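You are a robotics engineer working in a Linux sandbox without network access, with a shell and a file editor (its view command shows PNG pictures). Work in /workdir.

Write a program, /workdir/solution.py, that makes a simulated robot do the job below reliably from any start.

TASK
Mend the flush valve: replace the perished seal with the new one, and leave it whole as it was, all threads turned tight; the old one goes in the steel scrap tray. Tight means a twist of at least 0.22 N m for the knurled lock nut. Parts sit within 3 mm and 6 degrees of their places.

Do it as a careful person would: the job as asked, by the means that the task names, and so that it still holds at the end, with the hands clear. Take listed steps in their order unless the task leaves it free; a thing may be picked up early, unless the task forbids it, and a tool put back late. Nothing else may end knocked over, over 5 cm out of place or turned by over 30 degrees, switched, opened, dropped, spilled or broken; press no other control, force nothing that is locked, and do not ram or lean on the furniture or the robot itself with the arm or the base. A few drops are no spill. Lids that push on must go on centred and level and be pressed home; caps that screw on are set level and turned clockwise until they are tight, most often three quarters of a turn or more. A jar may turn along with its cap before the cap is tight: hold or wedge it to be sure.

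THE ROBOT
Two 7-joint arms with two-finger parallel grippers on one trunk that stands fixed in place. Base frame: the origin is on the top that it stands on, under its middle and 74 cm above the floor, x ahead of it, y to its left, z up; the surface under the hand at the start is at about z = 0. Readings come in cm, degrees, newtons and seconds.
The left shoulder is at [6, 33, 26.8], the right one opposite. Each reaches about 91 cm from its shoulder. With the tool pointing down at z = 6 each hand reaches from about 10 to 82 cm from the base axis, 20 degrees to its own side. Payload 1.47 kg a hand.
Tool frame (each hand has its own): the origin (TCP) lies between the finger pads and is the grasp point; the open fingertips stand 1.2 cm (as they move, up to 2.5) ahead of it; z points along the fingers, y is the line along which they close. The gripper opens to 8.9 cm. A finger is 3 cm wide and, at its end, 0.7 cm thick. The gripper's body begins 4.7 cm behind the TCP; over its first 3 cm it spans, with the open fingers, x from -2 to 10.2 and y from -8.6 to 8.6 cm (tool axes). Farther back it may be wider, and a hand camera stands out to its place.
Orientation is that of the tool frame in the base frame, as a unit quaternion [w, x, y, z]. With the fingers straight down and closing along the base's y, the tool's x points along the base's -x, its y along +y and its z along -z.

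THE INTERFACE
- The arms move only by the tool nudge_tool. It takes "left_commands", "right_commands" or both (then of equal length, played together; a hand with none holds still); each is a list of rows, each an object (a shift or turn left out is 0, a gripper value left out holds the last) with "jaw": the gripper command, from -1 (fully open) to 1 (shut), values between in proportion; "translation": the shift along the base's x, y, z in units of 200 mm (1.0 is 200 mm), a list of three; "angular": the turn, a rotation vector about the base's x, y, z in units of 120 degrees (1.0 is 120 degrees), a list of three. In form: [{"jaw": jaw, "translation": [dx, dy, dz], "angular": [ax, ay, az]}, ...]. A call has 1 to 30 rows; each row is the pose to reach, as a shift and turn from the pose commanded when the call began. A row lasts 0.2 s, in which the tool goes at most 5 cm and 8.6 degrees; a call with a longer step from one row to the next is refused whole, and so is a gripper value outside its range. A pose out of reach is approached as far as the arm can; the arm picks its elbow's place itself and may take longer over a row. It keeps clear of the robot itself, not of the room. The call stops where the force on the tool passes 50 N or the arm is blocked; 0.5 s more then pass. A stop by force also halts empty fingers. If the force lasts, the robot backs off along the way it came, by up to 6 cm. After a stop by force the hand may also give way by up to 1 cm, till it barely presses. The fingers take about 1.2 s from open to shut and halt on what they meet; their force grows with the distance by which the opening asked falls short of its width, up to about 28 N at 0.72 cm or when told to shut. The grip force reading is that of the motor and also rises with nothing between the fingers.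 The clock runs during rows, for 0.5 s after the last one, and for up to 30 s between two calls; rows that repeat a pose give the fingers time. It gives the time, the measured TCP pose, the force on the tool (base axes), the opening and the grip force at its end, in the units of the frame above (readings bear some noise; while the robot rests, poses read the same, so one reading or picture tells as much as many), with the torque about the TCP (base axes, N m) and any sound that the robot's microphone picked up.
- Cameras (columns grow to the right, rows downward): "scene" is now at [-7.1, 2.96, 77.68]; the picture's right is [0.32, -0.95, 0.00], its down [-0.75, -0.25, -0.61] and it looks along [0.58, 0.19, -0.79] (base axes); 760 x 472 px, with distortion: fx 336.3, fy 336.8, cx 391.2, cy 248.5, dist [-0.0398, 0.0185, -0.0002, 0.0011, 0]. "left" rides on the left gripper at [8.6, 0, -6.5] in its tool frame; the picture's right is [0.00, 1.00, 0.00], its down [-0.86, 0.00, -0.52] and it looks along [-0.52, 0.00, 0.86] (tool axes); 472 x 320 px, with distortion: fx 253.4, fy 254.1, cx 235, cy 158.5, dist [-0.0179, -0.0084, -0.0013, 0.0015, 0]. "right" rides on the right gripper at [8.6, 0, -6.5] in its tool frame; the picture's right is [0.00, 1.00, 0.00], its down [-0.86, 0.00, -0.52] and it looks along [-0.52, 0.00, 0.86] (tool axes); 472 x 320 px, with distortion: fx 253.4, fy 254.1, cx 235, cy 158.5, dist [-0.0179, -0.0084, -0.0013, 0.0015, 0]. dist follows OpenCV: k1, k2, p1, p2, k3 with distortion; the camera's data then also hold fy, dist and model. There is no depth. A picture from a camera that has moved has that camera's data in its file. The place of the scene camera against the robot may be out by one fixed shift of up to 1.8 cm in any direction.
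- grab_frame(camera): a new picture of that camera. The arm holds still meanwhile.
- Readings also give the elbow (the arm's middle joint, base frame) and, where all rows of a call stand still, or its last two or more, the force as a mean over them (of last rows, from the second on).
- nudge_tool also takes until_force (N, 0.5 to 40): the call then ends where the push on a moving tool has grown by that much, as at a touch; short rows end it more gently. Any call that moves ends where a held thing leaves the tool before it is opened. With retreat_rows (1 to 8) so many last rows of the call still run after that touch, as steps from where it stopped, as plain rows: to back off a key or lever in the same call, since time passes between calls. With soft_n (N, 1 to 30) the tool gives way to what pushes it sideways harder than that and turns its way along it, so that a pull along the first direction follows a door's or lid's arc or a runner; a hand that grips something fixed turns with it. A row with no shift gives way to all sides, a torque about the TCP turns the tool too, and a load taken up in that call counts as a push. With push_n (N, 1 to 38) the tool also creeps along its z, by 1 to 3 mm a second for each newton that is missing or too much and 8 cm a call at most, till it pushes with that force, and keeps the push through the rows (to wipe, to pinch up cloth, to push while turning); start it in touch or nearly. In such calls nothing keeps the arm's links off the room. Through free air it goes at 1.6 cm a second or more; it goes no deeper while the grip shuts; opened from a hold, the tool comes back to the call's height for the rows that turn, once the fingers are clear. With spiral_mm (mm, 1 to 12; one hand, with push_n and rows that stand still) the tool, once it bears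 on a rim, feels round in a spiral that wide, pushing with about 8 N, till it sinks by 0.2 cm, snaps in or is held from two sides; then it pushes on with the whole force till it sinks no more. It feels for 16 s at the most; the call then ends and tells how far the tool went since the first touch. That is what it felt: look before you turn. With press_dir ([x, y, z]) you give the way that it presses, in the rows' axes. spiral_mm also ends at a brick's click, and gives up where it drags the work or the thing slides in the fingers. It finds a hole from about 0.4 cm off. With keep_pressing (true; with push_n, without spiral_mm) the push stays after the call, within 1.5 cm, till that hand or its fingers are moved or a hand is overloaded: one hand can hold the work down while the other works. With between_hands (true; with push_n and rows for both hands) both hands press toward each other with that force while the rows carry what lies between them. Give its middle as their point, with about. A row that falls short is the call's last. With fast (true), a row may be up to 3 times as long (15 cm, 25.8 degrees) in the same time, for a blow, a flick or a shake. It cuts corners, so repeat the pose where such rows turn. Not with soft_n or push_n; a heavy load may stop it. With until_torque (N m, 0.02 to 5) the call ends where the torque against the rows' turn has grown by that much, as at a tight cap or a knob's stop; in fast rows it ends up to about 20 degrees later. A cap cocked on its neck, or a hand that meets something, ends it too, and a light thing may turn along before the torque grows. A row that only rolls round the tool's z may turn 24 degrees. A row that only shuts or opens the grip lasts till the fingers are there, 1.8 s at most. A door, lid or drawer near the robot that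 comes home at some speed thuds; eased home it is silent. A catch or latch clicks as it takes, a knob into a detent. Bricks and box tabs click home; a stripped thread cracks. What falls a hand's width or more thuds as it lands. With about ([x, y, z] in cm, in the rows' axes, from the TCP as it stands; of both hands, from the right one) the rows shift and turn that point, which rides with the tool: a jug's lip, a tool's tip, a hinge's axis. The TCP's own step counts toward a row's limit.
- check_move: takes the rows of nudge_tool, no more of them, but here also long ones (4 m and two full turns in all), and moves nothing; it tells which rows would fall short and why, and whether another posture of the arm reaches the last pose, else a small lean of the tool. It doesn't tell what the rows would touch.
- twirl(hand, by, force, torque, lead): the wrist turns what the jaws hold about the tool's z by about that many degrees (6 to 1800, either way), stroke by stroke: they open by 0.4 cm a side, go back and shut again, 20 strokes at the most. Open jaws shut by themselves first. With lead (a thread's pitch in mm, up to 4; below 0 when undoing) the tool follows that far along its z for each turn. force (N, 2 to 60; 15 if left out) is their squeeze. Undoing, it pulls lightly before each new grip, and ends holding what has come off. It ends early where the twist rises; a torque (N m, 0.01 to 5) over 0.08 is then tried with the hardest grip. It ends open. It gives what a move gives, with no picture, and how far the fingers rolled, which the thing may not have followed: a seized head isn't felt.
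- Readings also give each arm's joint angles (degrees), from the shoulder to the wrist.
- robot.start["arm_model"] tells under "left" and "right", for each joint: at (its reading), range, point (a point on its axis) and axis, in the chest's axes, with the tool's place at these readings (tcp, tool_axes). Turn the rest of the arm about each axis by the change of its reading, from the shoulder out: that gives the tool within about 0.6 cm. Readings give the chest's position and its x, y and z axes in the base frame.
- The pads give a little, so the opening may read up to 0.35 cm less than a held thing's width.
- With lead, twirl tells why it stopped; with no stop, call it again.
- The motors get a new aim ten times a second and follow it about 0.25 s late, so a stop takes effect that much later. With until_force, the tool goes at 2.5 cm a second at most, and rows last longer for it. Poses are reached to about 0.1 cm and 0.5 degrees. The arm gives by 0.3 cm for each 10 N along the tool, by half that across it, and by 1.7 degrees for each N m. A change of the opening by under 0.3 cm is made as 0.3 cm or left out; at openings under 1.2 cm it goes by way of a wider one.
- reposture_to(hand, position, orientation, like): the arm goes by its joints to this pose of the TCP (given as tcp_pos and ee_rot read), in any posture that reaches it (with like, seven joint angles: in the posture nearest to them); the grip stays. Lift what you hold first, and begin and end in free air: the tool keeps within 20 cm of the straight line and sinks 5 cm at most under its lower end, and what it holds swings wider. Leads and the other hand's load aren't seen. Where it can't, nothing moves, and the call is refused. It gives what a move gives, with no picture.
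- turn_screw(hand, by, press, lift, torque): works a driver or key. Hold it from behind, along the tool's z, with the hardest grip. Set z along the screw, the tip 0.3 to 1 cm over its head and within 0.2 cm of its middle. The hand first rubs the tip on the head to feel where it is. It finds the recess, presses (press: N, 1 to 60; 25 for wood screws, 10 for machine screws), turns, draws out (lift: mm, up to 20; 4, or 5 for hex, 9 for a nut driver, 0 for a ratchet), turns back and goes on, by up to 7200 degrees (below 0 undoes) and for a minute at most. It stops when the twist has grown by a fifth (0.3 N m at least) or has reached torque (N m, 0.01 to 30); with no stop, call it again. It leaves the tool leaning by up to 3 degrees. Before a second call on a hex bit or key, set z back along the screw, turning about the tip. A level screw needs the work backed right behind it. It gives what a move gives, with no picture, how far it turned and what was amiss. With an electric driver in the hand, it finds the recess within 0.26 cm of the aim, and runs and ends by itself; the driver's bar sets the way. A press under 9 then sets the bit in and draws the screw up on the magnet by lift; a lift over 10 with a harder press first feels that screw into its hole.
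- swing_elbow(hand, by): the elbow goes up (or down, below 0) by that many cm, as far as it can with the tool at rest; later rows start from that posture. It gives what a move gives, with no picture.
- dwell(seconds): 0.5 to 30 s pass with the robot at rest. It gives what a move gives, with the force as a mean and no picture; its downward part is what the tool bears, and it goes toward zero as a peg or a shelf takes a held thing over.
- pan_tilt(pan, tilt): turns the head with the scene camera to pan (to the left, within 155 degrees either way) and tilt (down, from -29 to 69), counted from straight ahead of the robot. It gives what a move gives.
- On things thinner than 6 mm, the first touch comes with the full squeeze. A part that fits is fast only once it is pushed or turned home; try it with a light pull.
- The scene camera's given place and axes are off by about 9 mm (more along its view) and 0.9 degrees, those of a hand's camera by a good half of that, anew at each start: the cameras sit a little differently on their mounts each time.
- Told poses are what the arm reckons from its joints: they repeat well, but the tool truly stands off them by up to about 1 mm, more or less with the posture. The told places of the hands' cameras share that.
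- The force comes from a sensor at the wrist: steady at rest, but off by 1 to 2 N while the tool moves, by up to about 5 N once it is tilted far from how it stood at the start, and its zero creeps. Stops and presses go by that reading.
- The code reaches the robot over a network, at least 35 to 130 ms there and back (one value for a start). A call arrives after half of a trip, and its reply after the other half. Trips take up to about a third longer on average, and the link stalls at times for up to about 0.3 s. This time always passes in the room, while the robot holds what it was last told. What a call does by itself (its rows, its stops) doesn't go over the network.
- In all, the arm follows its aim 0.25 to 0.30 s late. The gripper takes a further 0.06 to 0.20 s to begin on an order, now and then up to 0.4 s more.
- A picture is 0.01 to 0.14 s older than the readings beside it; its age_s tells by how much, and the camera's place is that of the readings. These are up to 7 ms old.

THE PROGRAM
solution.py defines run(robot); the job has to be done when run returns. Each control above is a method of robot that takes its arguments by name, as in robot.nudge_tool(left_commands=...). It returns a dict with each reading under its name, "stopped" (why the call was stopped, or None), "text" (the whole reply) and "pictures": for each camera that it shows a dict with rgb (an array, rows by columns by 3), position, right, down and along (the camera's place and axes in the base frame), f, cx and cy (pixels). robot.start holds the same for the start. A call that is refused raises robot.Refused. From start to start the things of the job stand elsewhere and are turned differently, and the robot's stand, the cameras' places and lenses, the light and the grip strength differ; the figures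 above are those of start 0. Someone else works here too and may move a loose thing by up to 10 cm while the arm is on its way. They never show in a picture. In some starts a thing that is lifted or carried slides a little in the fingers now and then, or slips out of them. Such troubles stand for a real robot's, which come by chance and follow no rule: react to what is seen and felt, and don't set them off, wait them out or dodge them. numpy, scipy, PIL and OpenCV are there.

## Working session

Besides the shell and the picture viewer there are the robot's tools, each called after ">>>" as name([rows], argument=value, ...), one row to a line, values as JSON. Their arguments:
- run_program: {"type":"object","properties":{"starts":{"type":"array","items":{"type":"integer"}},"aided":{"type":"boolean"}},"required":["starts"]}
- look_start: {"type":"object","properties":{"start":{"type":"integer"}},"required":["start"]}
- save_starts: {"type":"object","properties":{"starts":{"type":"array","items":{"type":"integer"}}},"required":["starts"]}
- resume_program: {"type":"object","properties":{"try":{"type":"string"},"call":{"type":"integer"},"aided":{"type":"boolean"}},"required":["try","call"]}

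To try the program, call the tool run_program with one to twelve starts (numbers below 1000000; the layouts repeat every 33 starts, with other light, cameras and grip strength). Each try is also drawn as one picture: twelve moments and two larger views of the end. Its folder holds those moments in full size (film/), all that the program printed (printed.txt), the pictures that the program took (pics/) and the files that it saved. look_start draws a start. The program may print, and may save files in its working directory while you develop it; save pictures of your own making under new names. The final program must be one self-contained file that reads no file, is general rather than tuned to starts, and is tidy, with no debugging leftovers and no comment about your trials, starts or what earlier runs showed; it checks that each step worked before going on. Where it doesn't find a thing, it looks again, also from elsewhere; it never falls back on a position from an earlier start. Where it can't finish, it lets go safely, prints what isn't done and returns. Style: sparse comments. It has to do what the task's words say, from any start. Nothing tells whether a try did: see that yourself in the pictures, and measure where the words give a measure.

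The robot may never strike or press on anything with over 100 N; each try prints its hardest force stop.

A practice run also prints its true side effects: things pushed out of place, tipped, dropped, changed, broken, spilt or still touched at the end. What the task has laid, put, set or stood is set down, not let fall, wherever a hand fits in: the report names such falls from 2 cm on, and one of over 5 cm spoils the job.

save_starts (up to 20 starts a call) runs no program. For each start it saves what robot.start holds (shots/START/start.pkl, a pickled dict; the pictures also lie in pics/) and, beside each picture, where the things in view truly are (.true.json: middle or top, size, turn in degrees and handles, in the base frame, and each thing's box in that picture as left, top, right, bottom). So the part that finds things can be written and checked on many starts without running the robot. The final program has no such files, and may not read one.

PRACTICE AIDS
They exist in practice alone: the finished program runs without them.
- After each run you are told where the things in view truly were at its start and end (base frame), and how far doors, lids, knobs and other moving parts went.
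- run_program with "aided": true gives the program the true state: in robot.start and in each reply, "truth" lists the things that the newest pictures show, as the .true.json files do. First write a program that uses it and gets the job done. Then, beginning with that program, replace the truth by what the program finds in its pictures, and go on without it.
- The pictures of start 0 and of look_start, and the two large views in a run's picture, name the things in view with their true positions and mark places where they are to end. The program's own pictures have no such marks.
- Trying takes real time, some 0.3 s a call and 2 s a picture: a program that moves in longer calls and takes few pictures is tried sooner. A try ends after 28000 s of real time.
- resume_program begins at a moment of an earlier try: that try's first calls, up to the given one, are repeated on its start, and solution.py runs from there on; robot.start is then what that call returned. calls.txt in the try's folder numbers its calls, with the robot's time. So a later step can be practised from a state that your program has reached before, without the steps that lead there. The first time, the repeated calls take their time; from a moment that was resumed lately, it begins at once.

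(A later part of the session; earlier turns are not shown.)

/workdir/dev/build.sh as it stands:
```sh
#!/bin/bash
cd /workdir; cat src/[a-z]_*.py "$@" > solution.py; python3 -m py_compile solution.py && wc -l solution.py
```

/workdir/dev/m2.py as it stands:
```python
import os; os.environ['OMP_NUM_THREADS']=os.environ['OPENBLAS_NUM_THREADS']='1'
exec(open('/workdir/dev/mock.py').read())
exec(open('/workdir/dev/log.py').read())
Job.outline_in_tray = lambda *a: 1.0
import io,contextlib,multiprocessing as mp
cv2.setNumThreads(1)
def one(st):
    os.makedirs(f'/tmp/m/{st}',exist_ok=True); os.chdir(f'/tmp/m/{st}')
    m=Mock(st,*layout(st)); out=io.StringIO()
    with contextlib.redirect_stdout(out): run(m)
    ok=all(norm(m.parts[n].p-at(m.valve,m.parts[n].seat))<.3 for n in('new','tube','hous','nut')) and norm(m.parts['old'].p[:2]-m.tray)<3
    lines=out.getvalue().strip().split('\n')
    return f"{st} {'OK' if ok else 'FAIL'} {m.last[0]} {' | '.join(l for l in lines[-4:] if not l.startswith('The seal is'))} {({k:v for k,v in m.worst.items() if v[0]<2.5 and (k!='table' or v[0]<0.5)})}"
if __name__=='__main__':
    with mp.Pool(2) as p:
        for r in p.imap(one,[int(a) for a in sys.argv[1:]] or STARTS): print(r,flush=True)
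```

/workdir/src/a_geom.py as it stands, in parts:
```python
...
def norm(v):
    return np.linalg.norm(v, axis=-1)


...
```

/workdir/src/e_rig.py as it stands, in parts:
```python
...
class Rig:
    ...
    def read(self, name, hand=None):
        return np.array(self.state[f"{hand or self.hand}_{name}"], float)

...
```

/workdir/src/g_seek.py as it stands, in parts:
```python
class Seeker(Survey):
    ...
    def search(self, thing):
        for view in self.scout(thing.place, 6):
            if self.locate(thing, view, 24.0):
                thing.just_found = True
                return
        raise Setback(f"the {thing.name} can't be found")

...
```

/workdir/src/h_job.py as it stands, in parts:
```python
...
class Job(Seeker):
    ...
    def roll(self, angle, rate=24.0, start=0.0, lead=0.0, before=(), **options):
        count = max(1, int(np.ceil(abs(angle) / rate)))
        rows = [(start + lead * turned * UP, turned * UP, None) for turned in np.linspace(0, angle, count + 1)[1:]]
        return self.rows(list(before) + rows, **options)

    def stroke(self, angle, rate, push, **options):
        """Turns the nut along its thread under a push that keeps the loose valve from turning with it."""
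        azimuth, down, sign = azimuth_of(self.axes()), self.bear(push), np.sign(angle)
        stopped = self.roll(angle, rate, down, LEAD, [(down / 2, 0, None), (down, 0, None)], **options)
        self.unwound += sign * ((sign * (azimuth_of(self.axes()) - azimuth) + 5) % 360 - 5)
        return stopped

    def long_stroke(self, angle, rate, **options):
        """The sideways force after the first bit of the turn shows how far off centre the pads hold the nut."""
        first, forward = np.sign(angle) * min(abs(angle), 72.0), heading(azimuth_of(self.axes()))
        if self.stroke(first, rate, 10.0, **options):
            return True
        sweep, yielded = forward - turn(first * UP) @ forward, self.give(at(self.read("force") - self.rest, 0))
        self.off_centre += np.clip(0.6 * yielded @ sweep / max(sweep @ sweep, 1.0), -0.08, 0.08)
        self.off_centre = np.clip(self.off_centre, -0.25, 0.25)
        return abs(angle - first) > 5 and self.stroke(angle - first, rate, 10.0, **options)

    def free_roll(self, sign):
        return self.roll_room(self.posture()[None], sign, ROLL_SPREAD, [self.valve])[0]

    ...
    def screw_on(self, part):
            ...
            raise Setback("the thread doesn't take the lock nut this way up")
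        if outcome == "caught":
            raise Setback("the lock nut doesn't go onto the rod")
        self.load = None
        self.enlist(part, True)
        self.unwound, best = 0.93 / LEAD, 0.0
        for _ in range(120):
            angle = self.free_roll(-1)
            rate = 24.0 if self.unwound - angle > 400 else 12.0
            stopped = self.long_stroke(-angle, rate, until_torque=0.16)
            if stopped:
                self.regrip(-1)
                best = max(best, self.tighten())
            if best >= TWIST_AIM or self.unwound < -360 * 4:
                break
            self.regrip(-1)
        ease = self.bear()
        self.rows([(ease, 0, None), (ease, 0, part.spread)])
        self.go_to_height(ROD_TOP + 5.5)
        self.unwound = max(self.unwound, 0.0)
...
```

```bash
cd /workdir && sed -n 570,654p runs/040_start84/log.txt | cut -c1-230
```

```text
321 t=490.3 screw_on.long_stroke.stroke.roll R p[7.88 -18.54 17.39] az-111 F[-2.2 -1.4 9.5] Mz0.030 w3.33
      TRUE tube[7.8, -18.5, 8.2]/-129.0 nut[7.9, -18.5, 15.5]/-165.0
322 t=492.1 screw_on.long_stroke.stroke.roll R p[7.83 -18.52 17.36] az171 F[2.9 -0.7 9.1] Mz0.030 w3.33
      TRUE base[7.8, -18.5, 8.1]/-128.0 nut[7.8, -18.5, 15.5]/117.0
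    * long_stroke -0.15
323 t=494.9 screw_on.regrip.roll R p[7.88 -18.57 17.26] az-29 F[0.4 0.9 0.0] Mz-0.010 w4.72
      TRUE base[7.8, -18.5, 8.1]/-129.0
324 t=494.9 screw_on.regrip.follow_valve.locate.look right
    * locate ('valve', np.True_, [8.03, -18.54])
325 t=495.9 screw_on.regrip.move R p[7.84 -18.46 17.32] az-30 F[0.2 0.7 -0.2] Mz-0.010 w4.72
326 t=497.4 screw_on.regrip.shut_on.grip R p[7.84 -18.46 17.42] az-29 F[-0.1 -0.8 2.3] Mz-0.020 w3.35
      TRUE base[7.9, -18.5, 8.1]/-128.0 tube[7.9, -18.4, 8.2]/-129.0 nut[7.9, -18.5, 15.5]/117.0
327 t=499.0 screw_on.long_stroke.stroke.roll R p[7.84 -18.51 17.36] az-101 F[2.1 -0.1 7.7] Mz0.030 w3.35
      TRUE tube[7.8, -18.5, 8.2]/-129.0 nut[7.9, -18.5, 15.4]/45.0
328 t=500.8 screw_on.long_stroke.stroke.roll R p[7.86 -18.55 17.32] az-179 F[0.5 0.5 9.8] Mz0.020 w3.35
      TRUE nut[7.9, -18.5, 15.4]/-33.0
    * long_stroke -0.13
329 t=503.6 screw_on.regrip.roll R p[7.83 -18.51 17.32] az-19 F[0.1 0.9 -0.2] Mz-0.010 w4.65
330 t=503.6 screw_on.regrip.follow_valve.locate.look right
    * locate ('valve', np.True_, [8.09, -18.52])
331 t=504.7 screw_on.regrip.move R p[7.91 -18.53 17.30] az-20 F[-0.1 0.7 -0.2] Mz-0.010 w4.65
332 t=505.9 screw_on.regrip.shut_on.grip R p[7.96 -18.49 17.30] az-20 F[-0.2 -0.1 0.2] Mz-0.010 w3.25
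      TRUE tube[7.9, -18.4, 8.2]/-129.0 hous[8.0, -18.4, 7.8]/-129.0 nut[7.9, -18.4, 15.4]/-33.0
333 t=508.2 screw_on.long_stroke.stroke.roll R p[7.86 -18.55 17.25] az-91 F[-2.3 -0.1 8.5] Mz0.010 w3.25
      TRUE base[7.8, -18.4, 8.1]/-130.0 new[7.9, -18.4, 3.5]/-19.0 tube[7.8, -18.4, 8.2]/-130.0 hous[7.9, -18.4, 7.8]/-130.0 nut[7.9, -18.5, 15.4]/-105.0
334 t=510.8 screw_on.long_stroke.stroke.roll R p[7.77 -18.53 17.21] az-179 F[-0.5 2.6 8.7] Mz0.010 w3.25
      TRUE base[7.8, -18.5, 8.1]/-130.0 new[7.9, -18.5, 3.5]/-19.0 tube[7.8, -18.4, 8.2]/-131.0 hous[7.9, -18.4, 7.8]/-131.0 nut[7.8, -18.5, 15.4]/167.0
    * long_stroke -0.16
335 t=513.8 screw_on.regrip.roll R p[7.85 -18.53 17.07] az-19 F[0.9 1.3 -0.8] Mz-0.010 w4.67
      TRUE base[7.8, -18.4, 8.1]/-131.0 new[7.9, -18.4, 3.5]/-19.0 nut[7.8, -18.4, 15.3]/167.0
336 t=513.8 screw_on.regrip.follow_valve.locate.look right
    * locate ('valve', np.True_, [8.03, -18.46])
337 t=514.8 screw_on.regrip.move R p[7.89 -18.44 17.23] az-19 F[0.3 1.0 -0.2] Mz-0.020 w4.67
338 t=516.2 screw_on.regrip.shut_on.grip R p[7.89 -18.45 17.23] az-19 F[0.1 0.5 0.1] Mz-0.020 w3.33
339 t=518.8 screw_on.long_stroke.stroke.roll R p[7.86 -18.51 17.17] az-91 F[-0.9 -0.1 8.7] Mz0.030 w3.33
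      TRUE base[7.9, -18.4, 8.1]/-131.0 nut[7.9, -18.4, 15.3]/96.0
340 t=521.4 screw_on.long_stroke.stroke.roll R p[7.77 -18.44 17.12] az-179 F[0.8 1.2 9.6] Mz0.030 w3.33
      TRUE base[7.8, -18.4, 8.1]/-131.0 nut[7.8, -18.4, 15.3]/8.0
    * long_stroke -0.18
341 t=524.8 screw_on.regrip.roll R p[7.84 -18.48 17.11] az-19 F[0.4 0.9 0.1] Mz-0.010 w4.72
      TRUE base[7.9, -18.4, 8.1]/-131.0 nut[7.9, -18.4, 15.3]/8.0
342 t=524.8 screw_on.regrip.follow_valve.locate.look right
    * locate ('valve', np.True_, [7.99, -18.43])
343 t=525.8 screw_on.regrip.move R p[7.85 -18.37 17.17] az-19 F[0.4 0.7 -0.1] Mz-0.020 w4.72
344 t=527.2 screw_on.regrip.shut_on.grip R p[7.85 -18.38 17.18] az-19 F[0.1 0.1 0.1] Mz-0.010 w3.35
      TRUE tube[7.9, -18.3, 8.2]/-131.0
345 t=529.5 screw_on.long_stroke.stroke.roll R p[7.88 -18.41 17.13] az-91 F[-1.4 0.0 8.4] Mz0.010 w3.35
      TRUE tube[7.9, -18.4, 8.2]/-131.0 nut[7.9, -18.4, 15.2]/-64.0
346 t=532.1 screw_on.long_stroke.stroke.roll R p[7.84 -18.47 17.07] az-179 F[3.2 1.9 10.8] Mz0.070 w3.35
      TRUE base[7.8, -18.4, 8.1]/-131.0 tube[7.8, -18.4, 8.2]/-131.0 nut[7.8, -18.4, 15.2]/-152.0
    * long_stroke -0.21
347 t=535.0 screw_on.regrip.roll R p[7.85 -18.44 17.06] az-19 F[0.3 0.9 -0.2] Mz-0.030 w4.65
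348 t=535.0 screw_on.regrip.follow_valve.locate.look right
    * locate ('valve', np.True_, [7.9, -18.43])
349 t=536.1 screw_on.regrip.move R p[7.84 -18.44 17.06] az-19 F[0.5 1.0 -0.3] Mz-0.010 w4.65
350 t=538.3 screw_on.regrip.shut_on.grip R p[7.80 -18.29 17.09] az-19 F[0.4 1.0 -0.3] Mz-0.020 w3.27
      TRUE base[7.9, -18.3, 8.1]/-131.0 new[7.9, -18.3, 3.5]/-20.0 tube[7.9, -18.3, 8.2]/-131.0 hous[8.0, -18.3, 7.8]/-131.0 nut[7.9, -18.3, 15.2]/-152.0
351 t=540.2 screw_on.long_stroke.stroke.roll R p[7.82 -18.41 17.06] az-47 F[0.2 0.8 -0.3] Mz-0.050 w3.27 >> stopped in row 5 (right hand): the torque grew by the amount asked; the commanded pose is now the measured one
      TRUE base[7.9, -18.4, 8.1]/-146.0 new[7.9, -18.4, 3.5]/-35.0 tube[7.9, -18.4, 8.2]/-147.0 hous[8.0, -18.4, 7.8]/-147.0 nut[7.9, -18.4, 15.2]/-180.0
    * long_stroke -0.21
352 t=542.3 screw_on.regrip.roll R p[7.82 -18.42 17.04] az3 F[0.4 0.6 -0.3] Mz-0.020 w4.67
353 t=542.3 screw_on.regrip.follow_valve.locate.look right
    * locate ('valve', np.True_, [7.95, -18.41])
354 t=543.5 screw_on.regrip.move R p[7.81 -18.39 17.13] az3 F[0.2 0.9 -0.2] Mz-0.020 w4.67
355 t=544.9 screw_on.regrip.shut_on.grip R p[7.76 -18.44 17.12] az3 F[0.8 1.3 -0.4] Mz-0.020 w3.35
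356 t=545.9 screw_on.tighten R p[7.75 -18.45 17.11] az3 F[-0.5 0.1 17.2] Mz0.040 w3.35
      TRUE base[7.9, -18.4, 8.0]/-146.0 new[7.9, -18.4, 3.4]/-35.0
357 t=546.9 screw_on.tighten.roll R p[7.76 -18.44 17.09] az-0 F[-1.5 -0.1 17.7] Mz0.210 w3.35
      TRUE nut[7.9, -18.4, 15.2]/177.0
358 t=547.9 screw_on.tighten.roll R p[7.74 -18.45 17.06] az-4 F[1.1 2.5 15.6] Mz0.250 w3.35
      TRUE base[7.9, -18.4, 8.0]/-147.0 nut[7.9, -18.4, 15.2]/175.0
359 t=548.9 screw_on.tighten.roll R p[7.76 -18.45 16.99] az-8 F[1.3 1.9 15.0] Mz0.220 w3.35
      TRUE nut[7.9, -18.4, 15.2]/174.0
360 t=549.9 screw_on.tighten.roll R p[7.75 -18.45 16.86] az-12 F[-0.2 1.2 14.3] Mz0.150 w3.33
361 t=550.9 screw_on.tighten.roll R p[7.72 -18.45 16.77] az-16 F[0.4 3.0 14.6] Mz0.100 w3.33
      TRUE new[7.9, -18.4, 3.4]/-36.0 hous[8.0, -18.4, 7.8]/-148.0
362 t=551.9 screw_on.tighten.roll R p[7.73 -18.44 16.73] az-20 F[-2.4 3.2 14.2] Mz0.220 w3.25
      TRUE base[7.9, -18.4, 8.1]/-147.0 new[7.9, -18.4, 3.5]/-36.0 tube[7.9, -18.4, 8.2]/-148.0 nut[7.9, -18.4, 15.2]/173.0
363 t=552.9 screw_on.tighten.roll R p[7.70 -18.43 16.72] az-24 F[2.3 2.0 15.5] Mz0.330 w3.25
      TRUE base[7.9, -18.5, 8.0]/-148.0 new[7.9, -18.5, 3.4]/-36.0 nut[7.9, -18.5, 15.2]/170.0
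    * tighten 0.35
364 t=554.3 screw_on R p[7.69 -18.39 16.62] az-25 F[0.4 0.7 -0.2] Mz-0.010 w5.28
      TRUE base[7.9, -18.5, 8.1]/-148.0 new[7.9, -18.5, 3.5]/-36.0 nut[7.9, -18.5, 15.2]/169.0
365 t=556.1 screw_on.go_to_height.move R p[7.69 -18.45 21.50] az-25 F[0.2 0.7 -0.6] Mz-0.010 w5.28
366 t=557.4 withdraw.go_to_height.move R p[7.77 -18.42 29.93] az-25 F[0.3 0.7 -0.2] Mz-0.010 w5.28
```

```bash
cd /workdir && for d in runs/03[89]_start* runs/040_start*; do f=$d/log.txt; [ -f $f ] || continue; python3 - "$f" <<'E'
import re,sys
L=open(sys.argv[1]).read().split('\n')
ys=[];cur='';seq=[]
for l in L:
    m=re.match(r'(\d+) t=\S+ (?:cpu=\S+ )?(\S+)',l)
    if m: cur=m.group(2)
    m=re.search(r'base\[([^\]]*)\]/(-?[\d.]+)',l)
    if m: seq.append((cur,float(m.group(2)),eval(m.group(1))))
d={}
for (c0,y0,p0),(c1,y1,p1) in zip(seq,seq[1:]):
    k='tighten' if 'tighten' in c1 else 'screw' if 'screw_on' in c1 else 'unscrew' if 'unscrew' in c1 else 'other'
    d[k]=d.get(k,0)+(y1-y0+180)%360-180
import numpy as np
print(sys.argv[1].split('/')[1], 'total',sum(d.values()), d, 'moved %.1f'%np.linalg.norm(np.array(seq[-1][2])-seq[0][2]))
E
done
```

```text
038_start53 total 8.0 {'unscrew': 2.0, 'other': 0.0, 'screw': 8.0, 'tighten': -2.0} moved 0.9
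038_start56 total 9.0 {'unscrew': 2.0, 'other': 0.0, 'screw': 7.0, 'tighten': 0.0} moved 0.2
038_start57 total 3.0 {'unscrew': 2.0, 'screw': 1.0, 'tighten': 0.0} moved 0.1
038_start58 total -5.0 {'unscrew': 3.0, 'other': 0.0, 'screw': -7.0, 'tighten': -1.0} moved 0.9
038_start61 total 5.0 {'unscrew': 1.0, 'other': 1.0, 'screw': 4.0, 'tighten': -1.0} moved 0.4
038_start62 total 7.0 {'unscrew': 1.0, 'screw': 7.0, 'tighten': -1.0} moved 0.2
038_start63 total 8.0 {'unscrew': 6.0, 'other': 1.0, 'screw': 2.0, 'tighten': -1.0} moved 0.1
038_start64 total 6.0 {'unscrew': 1.0, 'other': 1.0, 'screw': 6.0, 'tighten': -2.0} moved 0.5
038_start65 total 6.0 {'unscrew': 2.0, 'other': 0.0, 'screw': 4.0, 'tighten': 0.0} moved 0.3
038_start66 total 7.0 {'unscrew': 2.0, 'other': 0.0, 'screw': 5.0, 'tighten': 0.0} moved 0.2
038_start67 total -1.0 {'unscrew': 3.0, 'other': 0.0, 'screw': -3.0, 'tighten': -1.0} moved 0.6
039_start68 total 5.0 {'unscrew': 1.0, 'other': 0.0, 'screw': 5.0, 'tighten': -1.0} moved 0.5
039_start69 total 7.0 {'unscrew': 4.0, 'other': 0.0, 'screw': 3.0, 'tighten': 0.0} moved 0.7
039_start70 total -1.0 {'unscrew': 4.0, 'other': 0.0, 'screw': -4.0, 'tighten': -1.0} moved 0.6
039_start71 total 4.0 {'unscrew': 1.0, 'other': 9.0, 'screw': -5.0, 'tighten': -1.0} moved 0.7
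039_start72 total 2.0 {'unscrew': 0.0, 'other': 0.0, 'screw': 2.0, 'tighten': 0.0} moved 0.4
039_start73 total -2.0 {'unscrew': 4.0, 'other': 0.0, 'screw': -5.0, 'tighten': -1.0} moved 1.5
039_start74 total -15.0 {'unscrew': 2.0, 'other': 0.0, 'screw': -16.0, 'tighten': -1.0} moved 0.2
039_start75 total 3.0 {'unscrew': 1.0, 'other': 0.0, 'screw': 2.0, 'tighten': 0.0} moved 0.3
039_start76 total 3.0 {'unscrew': 1.0, 'other': 0.0, 'screw': 3.0, 'tighten': -1.0} moved 0.2
039_start77 total 4.0 {'unscrew': 3.0, 'other': 1.0, 'screw': 0.0, 'tighten': 0.0} moved 0.4
039_start78 total 5.0 {'unscrew': 2.0, 'other': 0.0, 'screw': 4.0, 'tighten': -1.0} moved 0.4
039_start79 total 7.0 {'unscrew': 4.0, 'other': 0.0, 'screw': 5.0, 'tighten': -2.0} moved 0.5
040_start139 total -5.0 {'unscrew': 4.0, 'screw': -8.0, 'tighten': -1.0} moved 0.1
040_start172 total -1.0 {'unscrew': 2.0, 'other': 0.0, 'screw': -1.0, 'tighten': -2.0} moved 0.7
040_start80 total 4.0 {'unscrew': 2.0, 'screw': 3.0, 'tighten': -1.0} moved 0.3
040_start81 total 11.0 {'unscrew': 3.0, 'other': 0.0, 'screw': 10.0, 'tighten': -2.0} moved 0.6
040_start82 total 7.0 {'unscrew': 2.0, 'screw': 6.0, 'tighten': -1.0} moved 0.2
040_start83 total -3.0 {'unscrew': 3.0, 'other': 0.0, 'screw': -4.0, 'tighten': -2.0} moved 0.7
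040_start84 total -24.0 {'unscrew': 4.0, 'other': 0.0, 'screw': -26.0, 'tighten': -2.0} moved 0.6
040_start85 total -2.0 {'unscrew': 2.0, 'other': -1.0, 'screw': -2.0, 'tighten': -1.0} moved 0.7
040_start86 total 4.0 {'unscrew': 2.0, 'screw': 5.0, 'tighten': -3.0} moved 0.8
040_start87 total 3.0 {'unscrew': 4.0, 'other': 0.0, 'screw': 1.0, 'tighten': -2.0} moved 0.4
040_start91 total 5.0 {'unscrew': 2.0, 'other': 0.0, 'screw': 5.0, 'tighten': -2.0} moved 0.0
040_start93 total 5.0 {'unscrew': 3.0, 'screw': 2.0, 'tighten': 0.0} moved 0.5
```

```bash
cd /workdir && cat src/e_rig.py
```

```text
# Clearances count from safety margins, of which this much may be used up in tight places.
LEAST_GAP = -0.7


def sphere_gap(a, b):
    """Least gap from any sphere of a (..., m, 4) to any of b (..., n, 4)."""
    square = (a[..., :3] ** 2).sum(-1)[..., None] + (b[..., :3] ** 2).sum(-1)[..., None, :] \
        - 2 * a[..., :3] @ np.swapaxes(b[..., :3], -1, -2)
    return (np.sqrt(np.maximum(square, 0)) - a[..., 3, None] - b[..., None, :, 3]).min((-1, -2))


class Way:
    """A checked run of hand poses at one azimuth, with the postures that the arm will take."""

    def __init__(self, azimuth, postures, cost):
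        self.azimuth, self.postures, self.cost = azimuth, postures, cost


class Rig:
    """Readings, pictures, straight moves and planned travel of both arms."""

    def __init__(self, robot):
        self.robot, self.state = robot, dict(robot.start)
        self.arms = {hand: Kinematics(robot.start, hand) for hand in HANDS}
        self.palettes = {camera: Palette() for camera in HANDS + ("scene",)}
        self.mounts = {camera: np.zeros(6) for camera in self.palettes}
        self.room, self.things = Room(), []
        self.hand, self.load = "left", None
        self.aims = {hand: (self.position(hand), self.axes(hand)) for hand in HANDS}
        self.random = np.random.default_rng(0)

    def call(self, control, **arguments):
        reply = getattr(self.robot, control)(**arguments)
        self.state.update(reply)
        return reply

    def read(self, name, hand=None):
        return np.array(self.state[f"{hand or self.hand}_{name}"], float)

    def position(self, hand=None):
        return self.read("tcp_pos", hand)

    def axes(self, hand=None):
        return from_quat(self.read("ee_rot", hand))

    def posture(self, hand=None):
        return self.read("joint angles", hand)

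    def opening(self, hand=None):
        return float(self.read("opening", hand))

    def push(self):
        return self.read("force")[2]

    def give(self, force):
        return self.arms[self.hand].give(self.posture()) @ force

    @property
    def aim(self):
        return self.aims[self.hand][0]

    def note_aim(self, position, axes, stopped):
        """Rows count from the commanded pose, which is the one asked for unless the arm didn't get there."""
        yielded = self.give(self.read("force")) * (not stopped)
        if stopped or norm(self.position() - position) > 0.3 + 1.3 * norm(yielded) \
                or norm(turn_between(axes, self.axes())) > 3.5:
            position, axes = self.position() - yielded * (norm(self.read("force")) > 5), self.axes()
        self.aims[self.hand] = position, axes

    def body(self, hand):
        return self.arms[hand].spheres(self.posture(hand), self.opening(hand))

    def other(self):
        return HANDS[1 - HANDS.index(self.hand)]

    def view(self, camera, picture):
        spheres = [MAST[:-2]] + [self.body(hand)[:len(LINKS) if hand == camera else None] for hand in HANDS]
        hulls = []
        if camera != "scene":
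            hulls = finger_hulls(self.opening(camera))
            if self.load and camera == self.hand:
                hulls += self.load.hulls()
            hulls = [self.position(camera) + hull @ self.axes(camera).T for hull in hulls]
        return View(picture, self.palettes[camera], self.mounts[camera], np.vstack(spheres), hulls)

    def look(self, camera=None):
        camera = camera or self.hand
        return self.view(camera, self.call("grab_frame", camera=camera)["pictures"][camera])

    def rows(self, rows, **options):
        """Plays (shift, turn, opening or None) rows; tells whether the call was stopped."""
        commands = []
        for shift, rotation, width in rows:
            commands.append({"translation": (np.ones(3) * shift / 20).tolist(),
                             "angular": (np.ones(3) * rotation / 120).tolist()})
            if width is not None:
                commands[-1]["jaw"] = float(np.clip(1 - 2 * width / 8.9, -1, 1))
        stopped = bool(self.call("nudge_tool", **{self.hand + "_commands": commands}, **options)["stopped"])
        self.note_aim(self.aim + rows[-1][0], turn(np.ones(3) * rows[-1][1]) @ self.aims[self.hand][1], stopped)
        self.check_load()
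        return stopped

    def grip(self, width):
        self.rows([(0, 0, width)])

    def move(self, position, axes=None, width=None, step=4.0, **options):
        shift = position - self.aim
        rotation = np.zeros(3) if axes is None else turn_between(self.aims[self.hand][1], axes)
        count = int(np.clip(np.ceil(max(norm(shift) / step, norm(rotation) / 8.0)), 1, 30))
        return self.rows([(shift * k / count, rotation * k / count, width) for k in range(1, count + 1)], **options)

    def go_to_height(self, z, **options):
        return self.move(at(self.aim, z), **options)

    def clearance(self, q, opening, skip=(), alone=False):
        """For each posture the least room to spare, and how far the arm stands out over the table's edge."""
        arm = self.arms[self.hand]
        spheres = arm.spheres(q, opening)
        moving, outer = spheres[..., 5:, :], spheres[..., 17:, :]
        lowest = (moving[..., :-4, 2] - moving[..., :-4, 3]).min(-1)
        if self.load:
            p, r = arm.pose(q)
            held = self.load.spheres()
            centres = p[..., None, :] + held[:, :3] @ np.swapaxes(r, -1, -2)
            held = np.concatenate([centres, np.broadcast_to(held[:, 3:], centres.shape[:-1] + (1,))], -1)
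            moving, outer = np.concatenate([moving, held], -2), np.concatenate([outer, held], -2)
        overhang = (self.room.beyond(moving) + moving[..., 3]).max(-1)
        gaps = [8 * lowest, 28 - overhang, self.room.gap(moving[..., 3:, :]).min(-1) - 1.0,
                np.minimum(q - arm.low, arm.high - q).min(-1) - 4,
                sphere_gap(moving, MAST) - 1.2, sphere_gap(outer, spheres[..., :9, :]) - 0.8,
                sphere_gap(moving, self.body(self.other())[:5 if alone else None]) - 3.0]
        gaps += [thing.gap(moving).min(-1) - 0.8 for thing in self.things if thing not in skip]
        return np.min(gaps, 0), overhang

    def reach(self, points, axes):
        """Postures for the poses, with the elbow upright and swung to either side: (pose numbers, postures)."""
        arm = self.arms[self.hand]
        wrist = points - 24.7 * axes[..., 2] - arm.shoulder
        seeds = np.tile([0.0, -10, 0, 110, 0, 80, 0], (len(points), 1))
        seeds[:, 0] = arm.side * np.degrees(np.arctan2(wrist[:, 1], wrist[:, 0]))
        seeds[:, 6] = turn_between(np.swapaxes(axes, 1, 2), np.swapaxes(arm.pose(seeds)[1], 1, 2))[:, 2] * arm.side
        upright = arm.solve(seeds, points, axes, 14, swivel=0.0)[0]
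        swung = np.vstack([upright + [-s, 0, s, 0, 0, 0, 0] for s in (0, -35, 35)])
        q, good = arm.solve(swung, np.tile(points, (3, 1)), np.tile(axes, (3, 1, 1)), 12)
        q[:, 6] = wrap(q[:, 6])
        return np.flatnonzero(good) % len(points), q[good]

    def ways(self, keys, azimuths, opening, skip=(), alone=False, spin=np.eye(3)):
        """Ways through keys of (point, distance behind it, distance aside, pitch), cheapest first."""
        arm, azimuths = self.arms[self.hand], np.asarray(azimuths, float)
        keys = np.array([[*point, *rest] for point, *rest in keys])
        steps = [keys[0]]
        for a, b in zip(keys, keys[1:]):
            count = int(np.ceil(max(norm(b[:5] - a[:5]) / 4.5, abs(b[5] - a[5]) / 12, 1)))
            steps += list(np.linspace(a, b, count + 1)[1:])

        def poses(step):
            points = step[:3] - step[3] * heading(azimuths) + step[4] * heading(azimuths + 90)
            return points, spin @ hand_axes(azimuths, step[5])

        index, q = self.reach(*poses(steps[0])) if len(azimuths) else ([], None)
        if not len(index):
            return []
        azimuths, postures, good = azimuths[index], [q], np.ones(len(q), bool)
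        for step in steps[1:]:
            q, reached = arm.solve(q, *poses(step), 6)
            good &= reached & (np.abs(q - postures[-1]).max(1) < 35) & (q[:, 3] > 25)
            postures.append(q)
        postures = np.stack(postures, 1)
        gap, overhang = self.clearance(postures, opening, skip, alone)
        gap = gap.min(1)
        cost = 6 * (4 - np.minimum(gap, 4)) + 30 * (gap < 0) + 0.25 * np.maximum(overhang.max(1) - 8, 0) \
            + np.abs(postures[:, 0] - self.posture()).max(1) / 50 + np.abs(postures[:, 0, 2]) / 20
        return [Way(azimuths[i], postures[i], cost[i]) for i in np.argsort(cost) if good[i] and gap[i] > LEAST_GAP]

    def roll_room(self, q, sign, opening, skip, alone=False):
        """How far the hand can roll about the vertical from each of the postures q."""
        arm, postures, good = self.arms[self.hand], [q], [np.ones(len(q), bool)]
        p, r = arm.pose(q)
        while good[-1].any():
            angle = sign * 10.0 * len(postures)
            q, reached = arm.solve(q, p, turn(angle * UP) @ r, 3)
            postures.append(q)
            # The arm may leave more of the roll to its last joint than this solution does.
            wrist = 0.4 * q[:, 6] + 0.6 * (postures[0][:, 6] - angle * arm.side)
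            swing = np.abs(q - postures[0])[:, :6].max(1)
            good.append(good[-1] & reached & (wrist * sign * arm.side > -170) & (swing < 45))
        postures, good = np.array(postures), np.array(good)
        gap = np.full(good.shape, -np.inf)
        gap[good] = self.clearance(postures[good], opening, skip, alone)[0]
        ample, bare = (10.0 * (np.argmax(gap < np.minimum(least, gap[0] - 0.05), 0) - 1) for least in (0, LEAST_GAP))
        return np.where(ample < 60, bare, ample)

    def waypoints(self, ends):
        """Postures above the two ends, and others strewn between those."""
        arm, raised, levels = self.arms[self.hand], ends, []
        points, axes = arm.pose(ends)
        for z in (14, 20, 27, 35, 42, 50):
            lifted, good = arm.solve(raised, np.maximum(points, [-1e3, -1e3, z]), axes, 15)
            raised = np.where(good[:, None], lifted, raised)
            levels.append(raised)
        pairs = np.array(levels)[self.random.integers(0, len(levels), 500)]
        strewn = pairs[:, 0] + self.random.uniform(0, 1, (500, 1)) * (pairs[:, 1] - pairs[:, 0])
        strewn += self.random.normal(0, [16, 16, 16, 16, 12, 12, 35], strewn.shape)
        return np.vstack([np.unique(np.vstack(levels).round(), axis=0), strewn])

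    def route(self, goal):
        """The quickest chain of straight joint moves that keeps clear, or None."""
        arm, opening = self.arms[self.hand], self.opening()
        ends = np.array([self.posture(), goal])
        needed = min(self.clearance(ends, opening)[0].min() - 0.15, 1.5)
        flattest = max(arm.pose(ends)[1][:, 2, 2].max() + 0.15, -0.5)

        def passable(a, b):
            line = np.linspace(a, b, int(np.abs(b - a).max() / 3) + 2)
            p, r = arm.pose(line)
            if p[:, 2].min() < min(p[0, 2], p[-1, 2]) - 3 or r[:, 2, 2].max() > flattest:
                return False
            return self.clearance(line, opening)[0].min() >= needed

        if passable(*ends):
            return [goal]
        nodes = self.waypoints(ends)
        usable = (self.clearance(nodes, opening)[0] > needed + 0.1) & (arm.pose(nodes)[1][:, 2, 2] < flattest - 0.1)
        nodes = np.vstack([ends, nodes[usable][:90]])
        apart = np.abs(nodes[:, None] - nodes)
        cost = 40 + apart.max(-1) + 0.1 * apart.sum(-1)
        cost[0, 1] = cost[1, 0] = 0
        checked = set()
        for _ in range(1200):
            before = csgraph.dijkstra(cost, indices=1, return_predecessors=True)[1]
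            if before[0] < 0:
                return None
            path = [0]
            while path[-1] != 1:
                path.append(before[path[-1]])
            for i, k in sorted(set(zip(path, path[1:])) - checked):
                if not passable(nodes[i], nodes[k]):
                    cost[i, k] = cost[k, i] = 0
                    break
                checked.add((i, k))
            else:
                return list(nodes[path[1:]])
        return None

    def travel(self, goal):
        """Goes to a posture by the joints; tells whether it got there."""
        arm, route = self.arms[self.hand], self.route(goal)
        if route is None:
            return False
        while route:
            start = self.posture()
            p = arm.pose(np.linspace(start, route[0], 9))[0]
            if norm(p - np.linspace(p[0], p[-1], 9)).max() > 17:
                route.insert(0, (start + route[0]) / 2)
                continue
            q = route.pop(0)
            if np.abs(q - start).max() < 0.5:
                continue
            p, r = arm.pose(q)
            try:
                reply = self.call("reposture_to", hand=self.hand, position=p.tolist(), orientation=to_quat(r),
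                                  like=q.tolist())
            except self.robot.Refused:
                if np.abs(q - start).max() < 20:
                    return False
                route[:0] = [(start + q) / 2, q]
                continue
            self.note_aim(p, r, bool(reply["stopped"]))
            self.check_load()
            if reply["stopped"] or norm(self.position() - p) > 1.0:
                return False
        return True

    def enter(self, ways):
        for way in ways[:6]:
            if self.travel(way.postures[0]):
                return way
        return None

    def check_load(self):
        if self.load and self.opening() < self.load.width - 0.7:
            part, self.load = self.load, None
            part.place = self.position()[:2]
            raise Setback(f"the {part.name} slipped out of the fingers")
```

```bash
cd /workdir && sed -n 286,380p src/h_job.py
```

```text
                self.rest = self.read("force")
                if self.shut_on(self.nut):
                    return
            self.grip(self.nut.spread + 1)
            self.go_to_height(ROD_TOP + 5.5)
        raise Setback("the lock nut can't be gripped")

    def unscrew(self):
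        self.reach_nut(1)
        for _ in range(120):
            if self.unwound < 45:
                self.stroke(min(self.free_roll(1), 50.0), 6.0, 18.0)
            self.long_stroke(self.free_roll(1), 24.0)
            if self.unwound > 360 * 4 and not self.on_thread():
                return self.lift(self.nut)
            if self.unwound > 360 * 14:
                break
            self.regrip(1)
        raise Failed("the lock nut doesn't come off")

    def lift(self, part, height=None):
        bottom, height = self.aim[2], height or ROD_TOP + 1.8 + part.hold
        self.unlist(part)
        self.load, part.place = part, self.aim[:2]
        if self.go_to_height(height, step=2.5) or self.position()[2] < height - 1.0:
            self.lower(bottom)
            self.let_go(height)
            raise Setback(f"the {part.name} doesn't come up")

    def close_in(self, part, z):
        """Goes down round the part and shuts; flush fingers first feel for the surface under it."""
        self.rest = self.read("force")
        touched = self.lower(z + 1.0)
        if not touched:
            touched = self.lower(z - 0.8 * part.flush, 0.25 if part.flush else 1.0)
        if self.position()[2] > z + 0.8:
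            return False
        if touched:
            advance = (tip_ahead(part.width) - tip_ahead(self.opening())) * -self.axes()[2, 2]
            self.rows([((self.bear()[2] + advance) * UP, 0, None)])
        if self.shut_on(part):
            return True
        self.grip(part.spread)
        return False

    def take(self, part):
        if part is self.nut and part in self.stack:
            return self.unscrew()
        for _ in range(2):
            thing, bottom = (self.valve, part.seat) if part in self.stack else (part, part.bottom)
            self.choose_grasp(part, thing)
            part.azimuth = azimuth = self.stand_over_part(part, thing, bottom)
            if part is self.spare and bottom == PEG_SEAT:
                self.board.place = part.place
            look = self.position()[2]
            place = thing.place - part.behind * heading(azimuth)[:2]
            self.move(at(place, look - 1.5), hand_axes(azimuth, part.pitch), part.spread)
            if abs(self.opening() - part.spread) > 0.4:
                self.grip(part.spread)
            self.move(at(place, look - 2.0))
            if self.close_in(part, bottom + part.hold):
                return self.lift(part)
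            self.go_to_height(look)
        raise Setback(f"the {part.name} can't be gripped")

    def slanted_grasps(self, part, pose, floor):
        """Yields (cost, way, TCP, held): held is a copy of the part with the grasp set for standing it up, or a
        stand-in for the part as it lies. The fingers stay above the part's own height floor."""
        tilt, upright = norm(pose[3:]), lean_axes(pose)
        toward = np.degrees(np.arctan2(pose[4], pose[3])) - 90
        sides = [(toward, -tilt), (toward + 180, tilt)] if tilt > 8 else [(a, 0.0) for a in AROUND[::2]]
        banks = (0.0, -20.0, 20.0) if tilt > 50 else (0.0,)
        skip = self.underfoot(part) + [self.valve] * bool(norm(pose[:2] - self.valve.place) < 2.5)
        spread, body = part.spread + 0.6, hand_spheres(part.width)[:-4]
        for (azimuth, change), pitch, bank in itertools.product(sides, SLANTS, banks):
            held, forward, spin = copy.copy(part), heading(azimuth), turn(bank * upright[:, 2])
            held.grasp(pitch + change, part.thin)
            hold = max(held.hold, floor + finger_depth(part.width, held.pitch)) if floor else held.hold
            point = pose[:3] + spin @ upright @ ((hold - part.length / 2) * UP - held.behind * forward)
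            lowest = finger_depth(part.width, pitch) + spread / 2 * np.sin(np.radians(abs(bank))) - 0.02 * abs(bank)
            point[2] = max(point[2], lowest + 0.15 * (not part.thin))
            keys = [(at(point, z), 0.0, 0.0, pitch) for z in (point[2] + 16.0, point[2])]
            for way in self.ways(keys, [azimuth], spread, skip, spin=spin)[:1]:
                cost, offset = way.cost + 0.12 * abs(pitch - 90) + 0.5 * abs(bank), (point - pose[:3]) @ spin
                held.hold, held.behind = offset @ upright[:, 2] + part.length / 2, -offset @ upright @ forward
                held.onward = 190.0 - held.pitch if part is self.nut_on_rim else None
                if held.pitch < 190 and hold + (body[:, :3] @ hand_axes(0.0, held.pitch)[2] - body[:, 3]).min() > 0:
                    yield cost + 0.12 * abs(held.pitch - 90), way, point, held
                if abs(tilt - 90) < 15 and part is not self.nut_on_rim:
                    size = np.hypot(part.radius, part.length / 2)
                    lying = Part(part.name, [(size, 0.0, 2 * part.radius, None)], part.width, part.radius, (pitch,))
                    lying.hold, lying.behind = part.radius + offset[2], -offset @ forward
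                    lying.onward = 140.0 if change < 0 else 60.0
                    yield cost + DETOUR, way, point, lying
```

```bash
cd /workdir && for d in runs/03[89]_start* runs/040_start*; do f=$d/log.txt; [ -f $f ] || continue; python3 - "$f" <<'E'
import re,sys
L=open(sys.argv[1]).read().split('\n')
tot=0;az=None;out=[];by=None
for i,l in enumerate(L):
    m=re.search(r'base\[([^\]]*)\]/(-?[\d.]+)',l)
    if m: by=float(m.group(2))
    m=re.match(r'(\d+) t=\S+ (?:cpu=\S+ )?(\S+) [LR] p.*? az(-?\d+)',l)
    if not m: continue
    a=int(m.group(3))
    if 'screw_on.long_stroke' in m.group(2):
        tot+=((az-a)+5)%360-5
        if 'torque grew' in l:
            mm=re.search(r'base\[([^\]]*)\]/(-?[\d.]+)',L[i+1])
            out.append((2232-tot, (float(mm.group(2))-by+180)%360-180 if mm else 0))
    az=a
print(sys.argv[1].split('/')[1], out)
E
done
```

```text
038_start53 [(67, 9.0)]
038_start56 [(65, 8.0)]
038_start57 [(62, 3.0)]
038_start58 [(61, -4.0)]
038_start61 [(68, 6.0)]
038_start62 [(58, 7.0)]
038_start63 [(65, 4.0)]
038_start64 [(60, 9.0)]
038_start65 [(65, 7.0)]
038_start66 [(67, 5.0)]
038_start67 [(56, 0.0)]
039_start68 [(61, 8.0)]
039_start69 [(62, 5.0)]
039_start70 [(56, -3.0)]
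039_start71 [(53, -3.0)]
039_start72 [(62, 3.0)]
039_start73 [(56, 6.0)]
039_start74 [(46, -13.0)]
039_start75 [(67, 4.0)]
039_start76 [(65, 4.0)]
039_start77 [(61, 3.0)]
039_start78 [(63, 6.0)]
039_start79 [(59, 8.0)]
040_start139 [(45, -6.0)]
040_start172 [(63, 1.0)]
040_start80 [(62, 5.0)]
040_start81 [(63, 11.0)]
040_start82 [(66, 7.0)]
040_start83 [(64, -1.0)]
040_start84 [(43, -15.0)]
040_start85 [(65, 2.0)]
040_start86 [(63, 8.0)]
040_start87 [(56, 3.0)]
040_start91 [(63, 8.0)]
040_start93 [(64, 7.0)]
```

```bash
cd /workdir && cp -r src /tmp/src_040 && python3 - <<'E'
p='src/h_job.py'
s=open(p).read()
def rep(a,b):
    global s
    assert s.count(a)==1,(a,s.count(a))
    s=s.replace(a,b)
rep("        count = max(1, int(np.ceil(abs(angle) / rate)))\n","        count = int(np.clip(np.ceil(abs(angle) / rate), 1, 27))\n")
rep("def long_stroke(self, angle, rate, **options):","def long_stroke(self, angle, rate=24.0, push=10.0, **options):")
rep("if self.stroke(first, rate, 10.0, **options):","if self.stroke(first, rate, push, **options):")
rep("self.stroke(angle - first, rate, 10.0, **options)","self.stroke(angle - first, rate, push, **options)")
rep("self.long_stroke(self.free_roll(1), 24.0)","self.long_stroke(self.free_roll(1))")
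rep("""            rate = 24.0 if self.unwound - angle > 400 else 12.0
            stopped = self.long_stroke(-angle, rate, until_torque=0.16)
            if stopped:
""","""            # A stop takes effect late, so the last turn is slow.
            rate, push = (24.0, 10.0) if self.unwound - angle > 300 else (6.0, 12.0)
            if self.long_stroke(-angle, rate, push, until_torque=0.15):
""")
open(p,'w').write(s)
E
grep -n "long_stroke" dev/log.py dev/mock.py dev/m2.py; grep -n "^DROP\|^UPTO\|^REPLAY" dev/log.py; dev/build.sh dev/log.py; cat dev/brief.sh
```

```text
dev/log.py:130:traced('long_stroke', lambda j, r, *a: R2(j.off_centre))
4:REPLAY = None
5:DROP = None
6:UPTO = None
2162 solution.py
#!/bin/bash
# brief.sh RUN PATTERN N : the N lines after the first match
W=${W:-135} dev/show.sh runs/$1 | sed -e 's/ t=[0-9.]*//; s/ cpu=[0-9.]*//; s/ Mz[-0-9.]*//; s/go_to_height.move/z/; s/close_views.enter.travel/cv/; s/recover\.//; s/stopped in row.*/STOP/' | awk -v n=$3 "/$2/{f=1} f{print; if(++k>=n) exit}"
```

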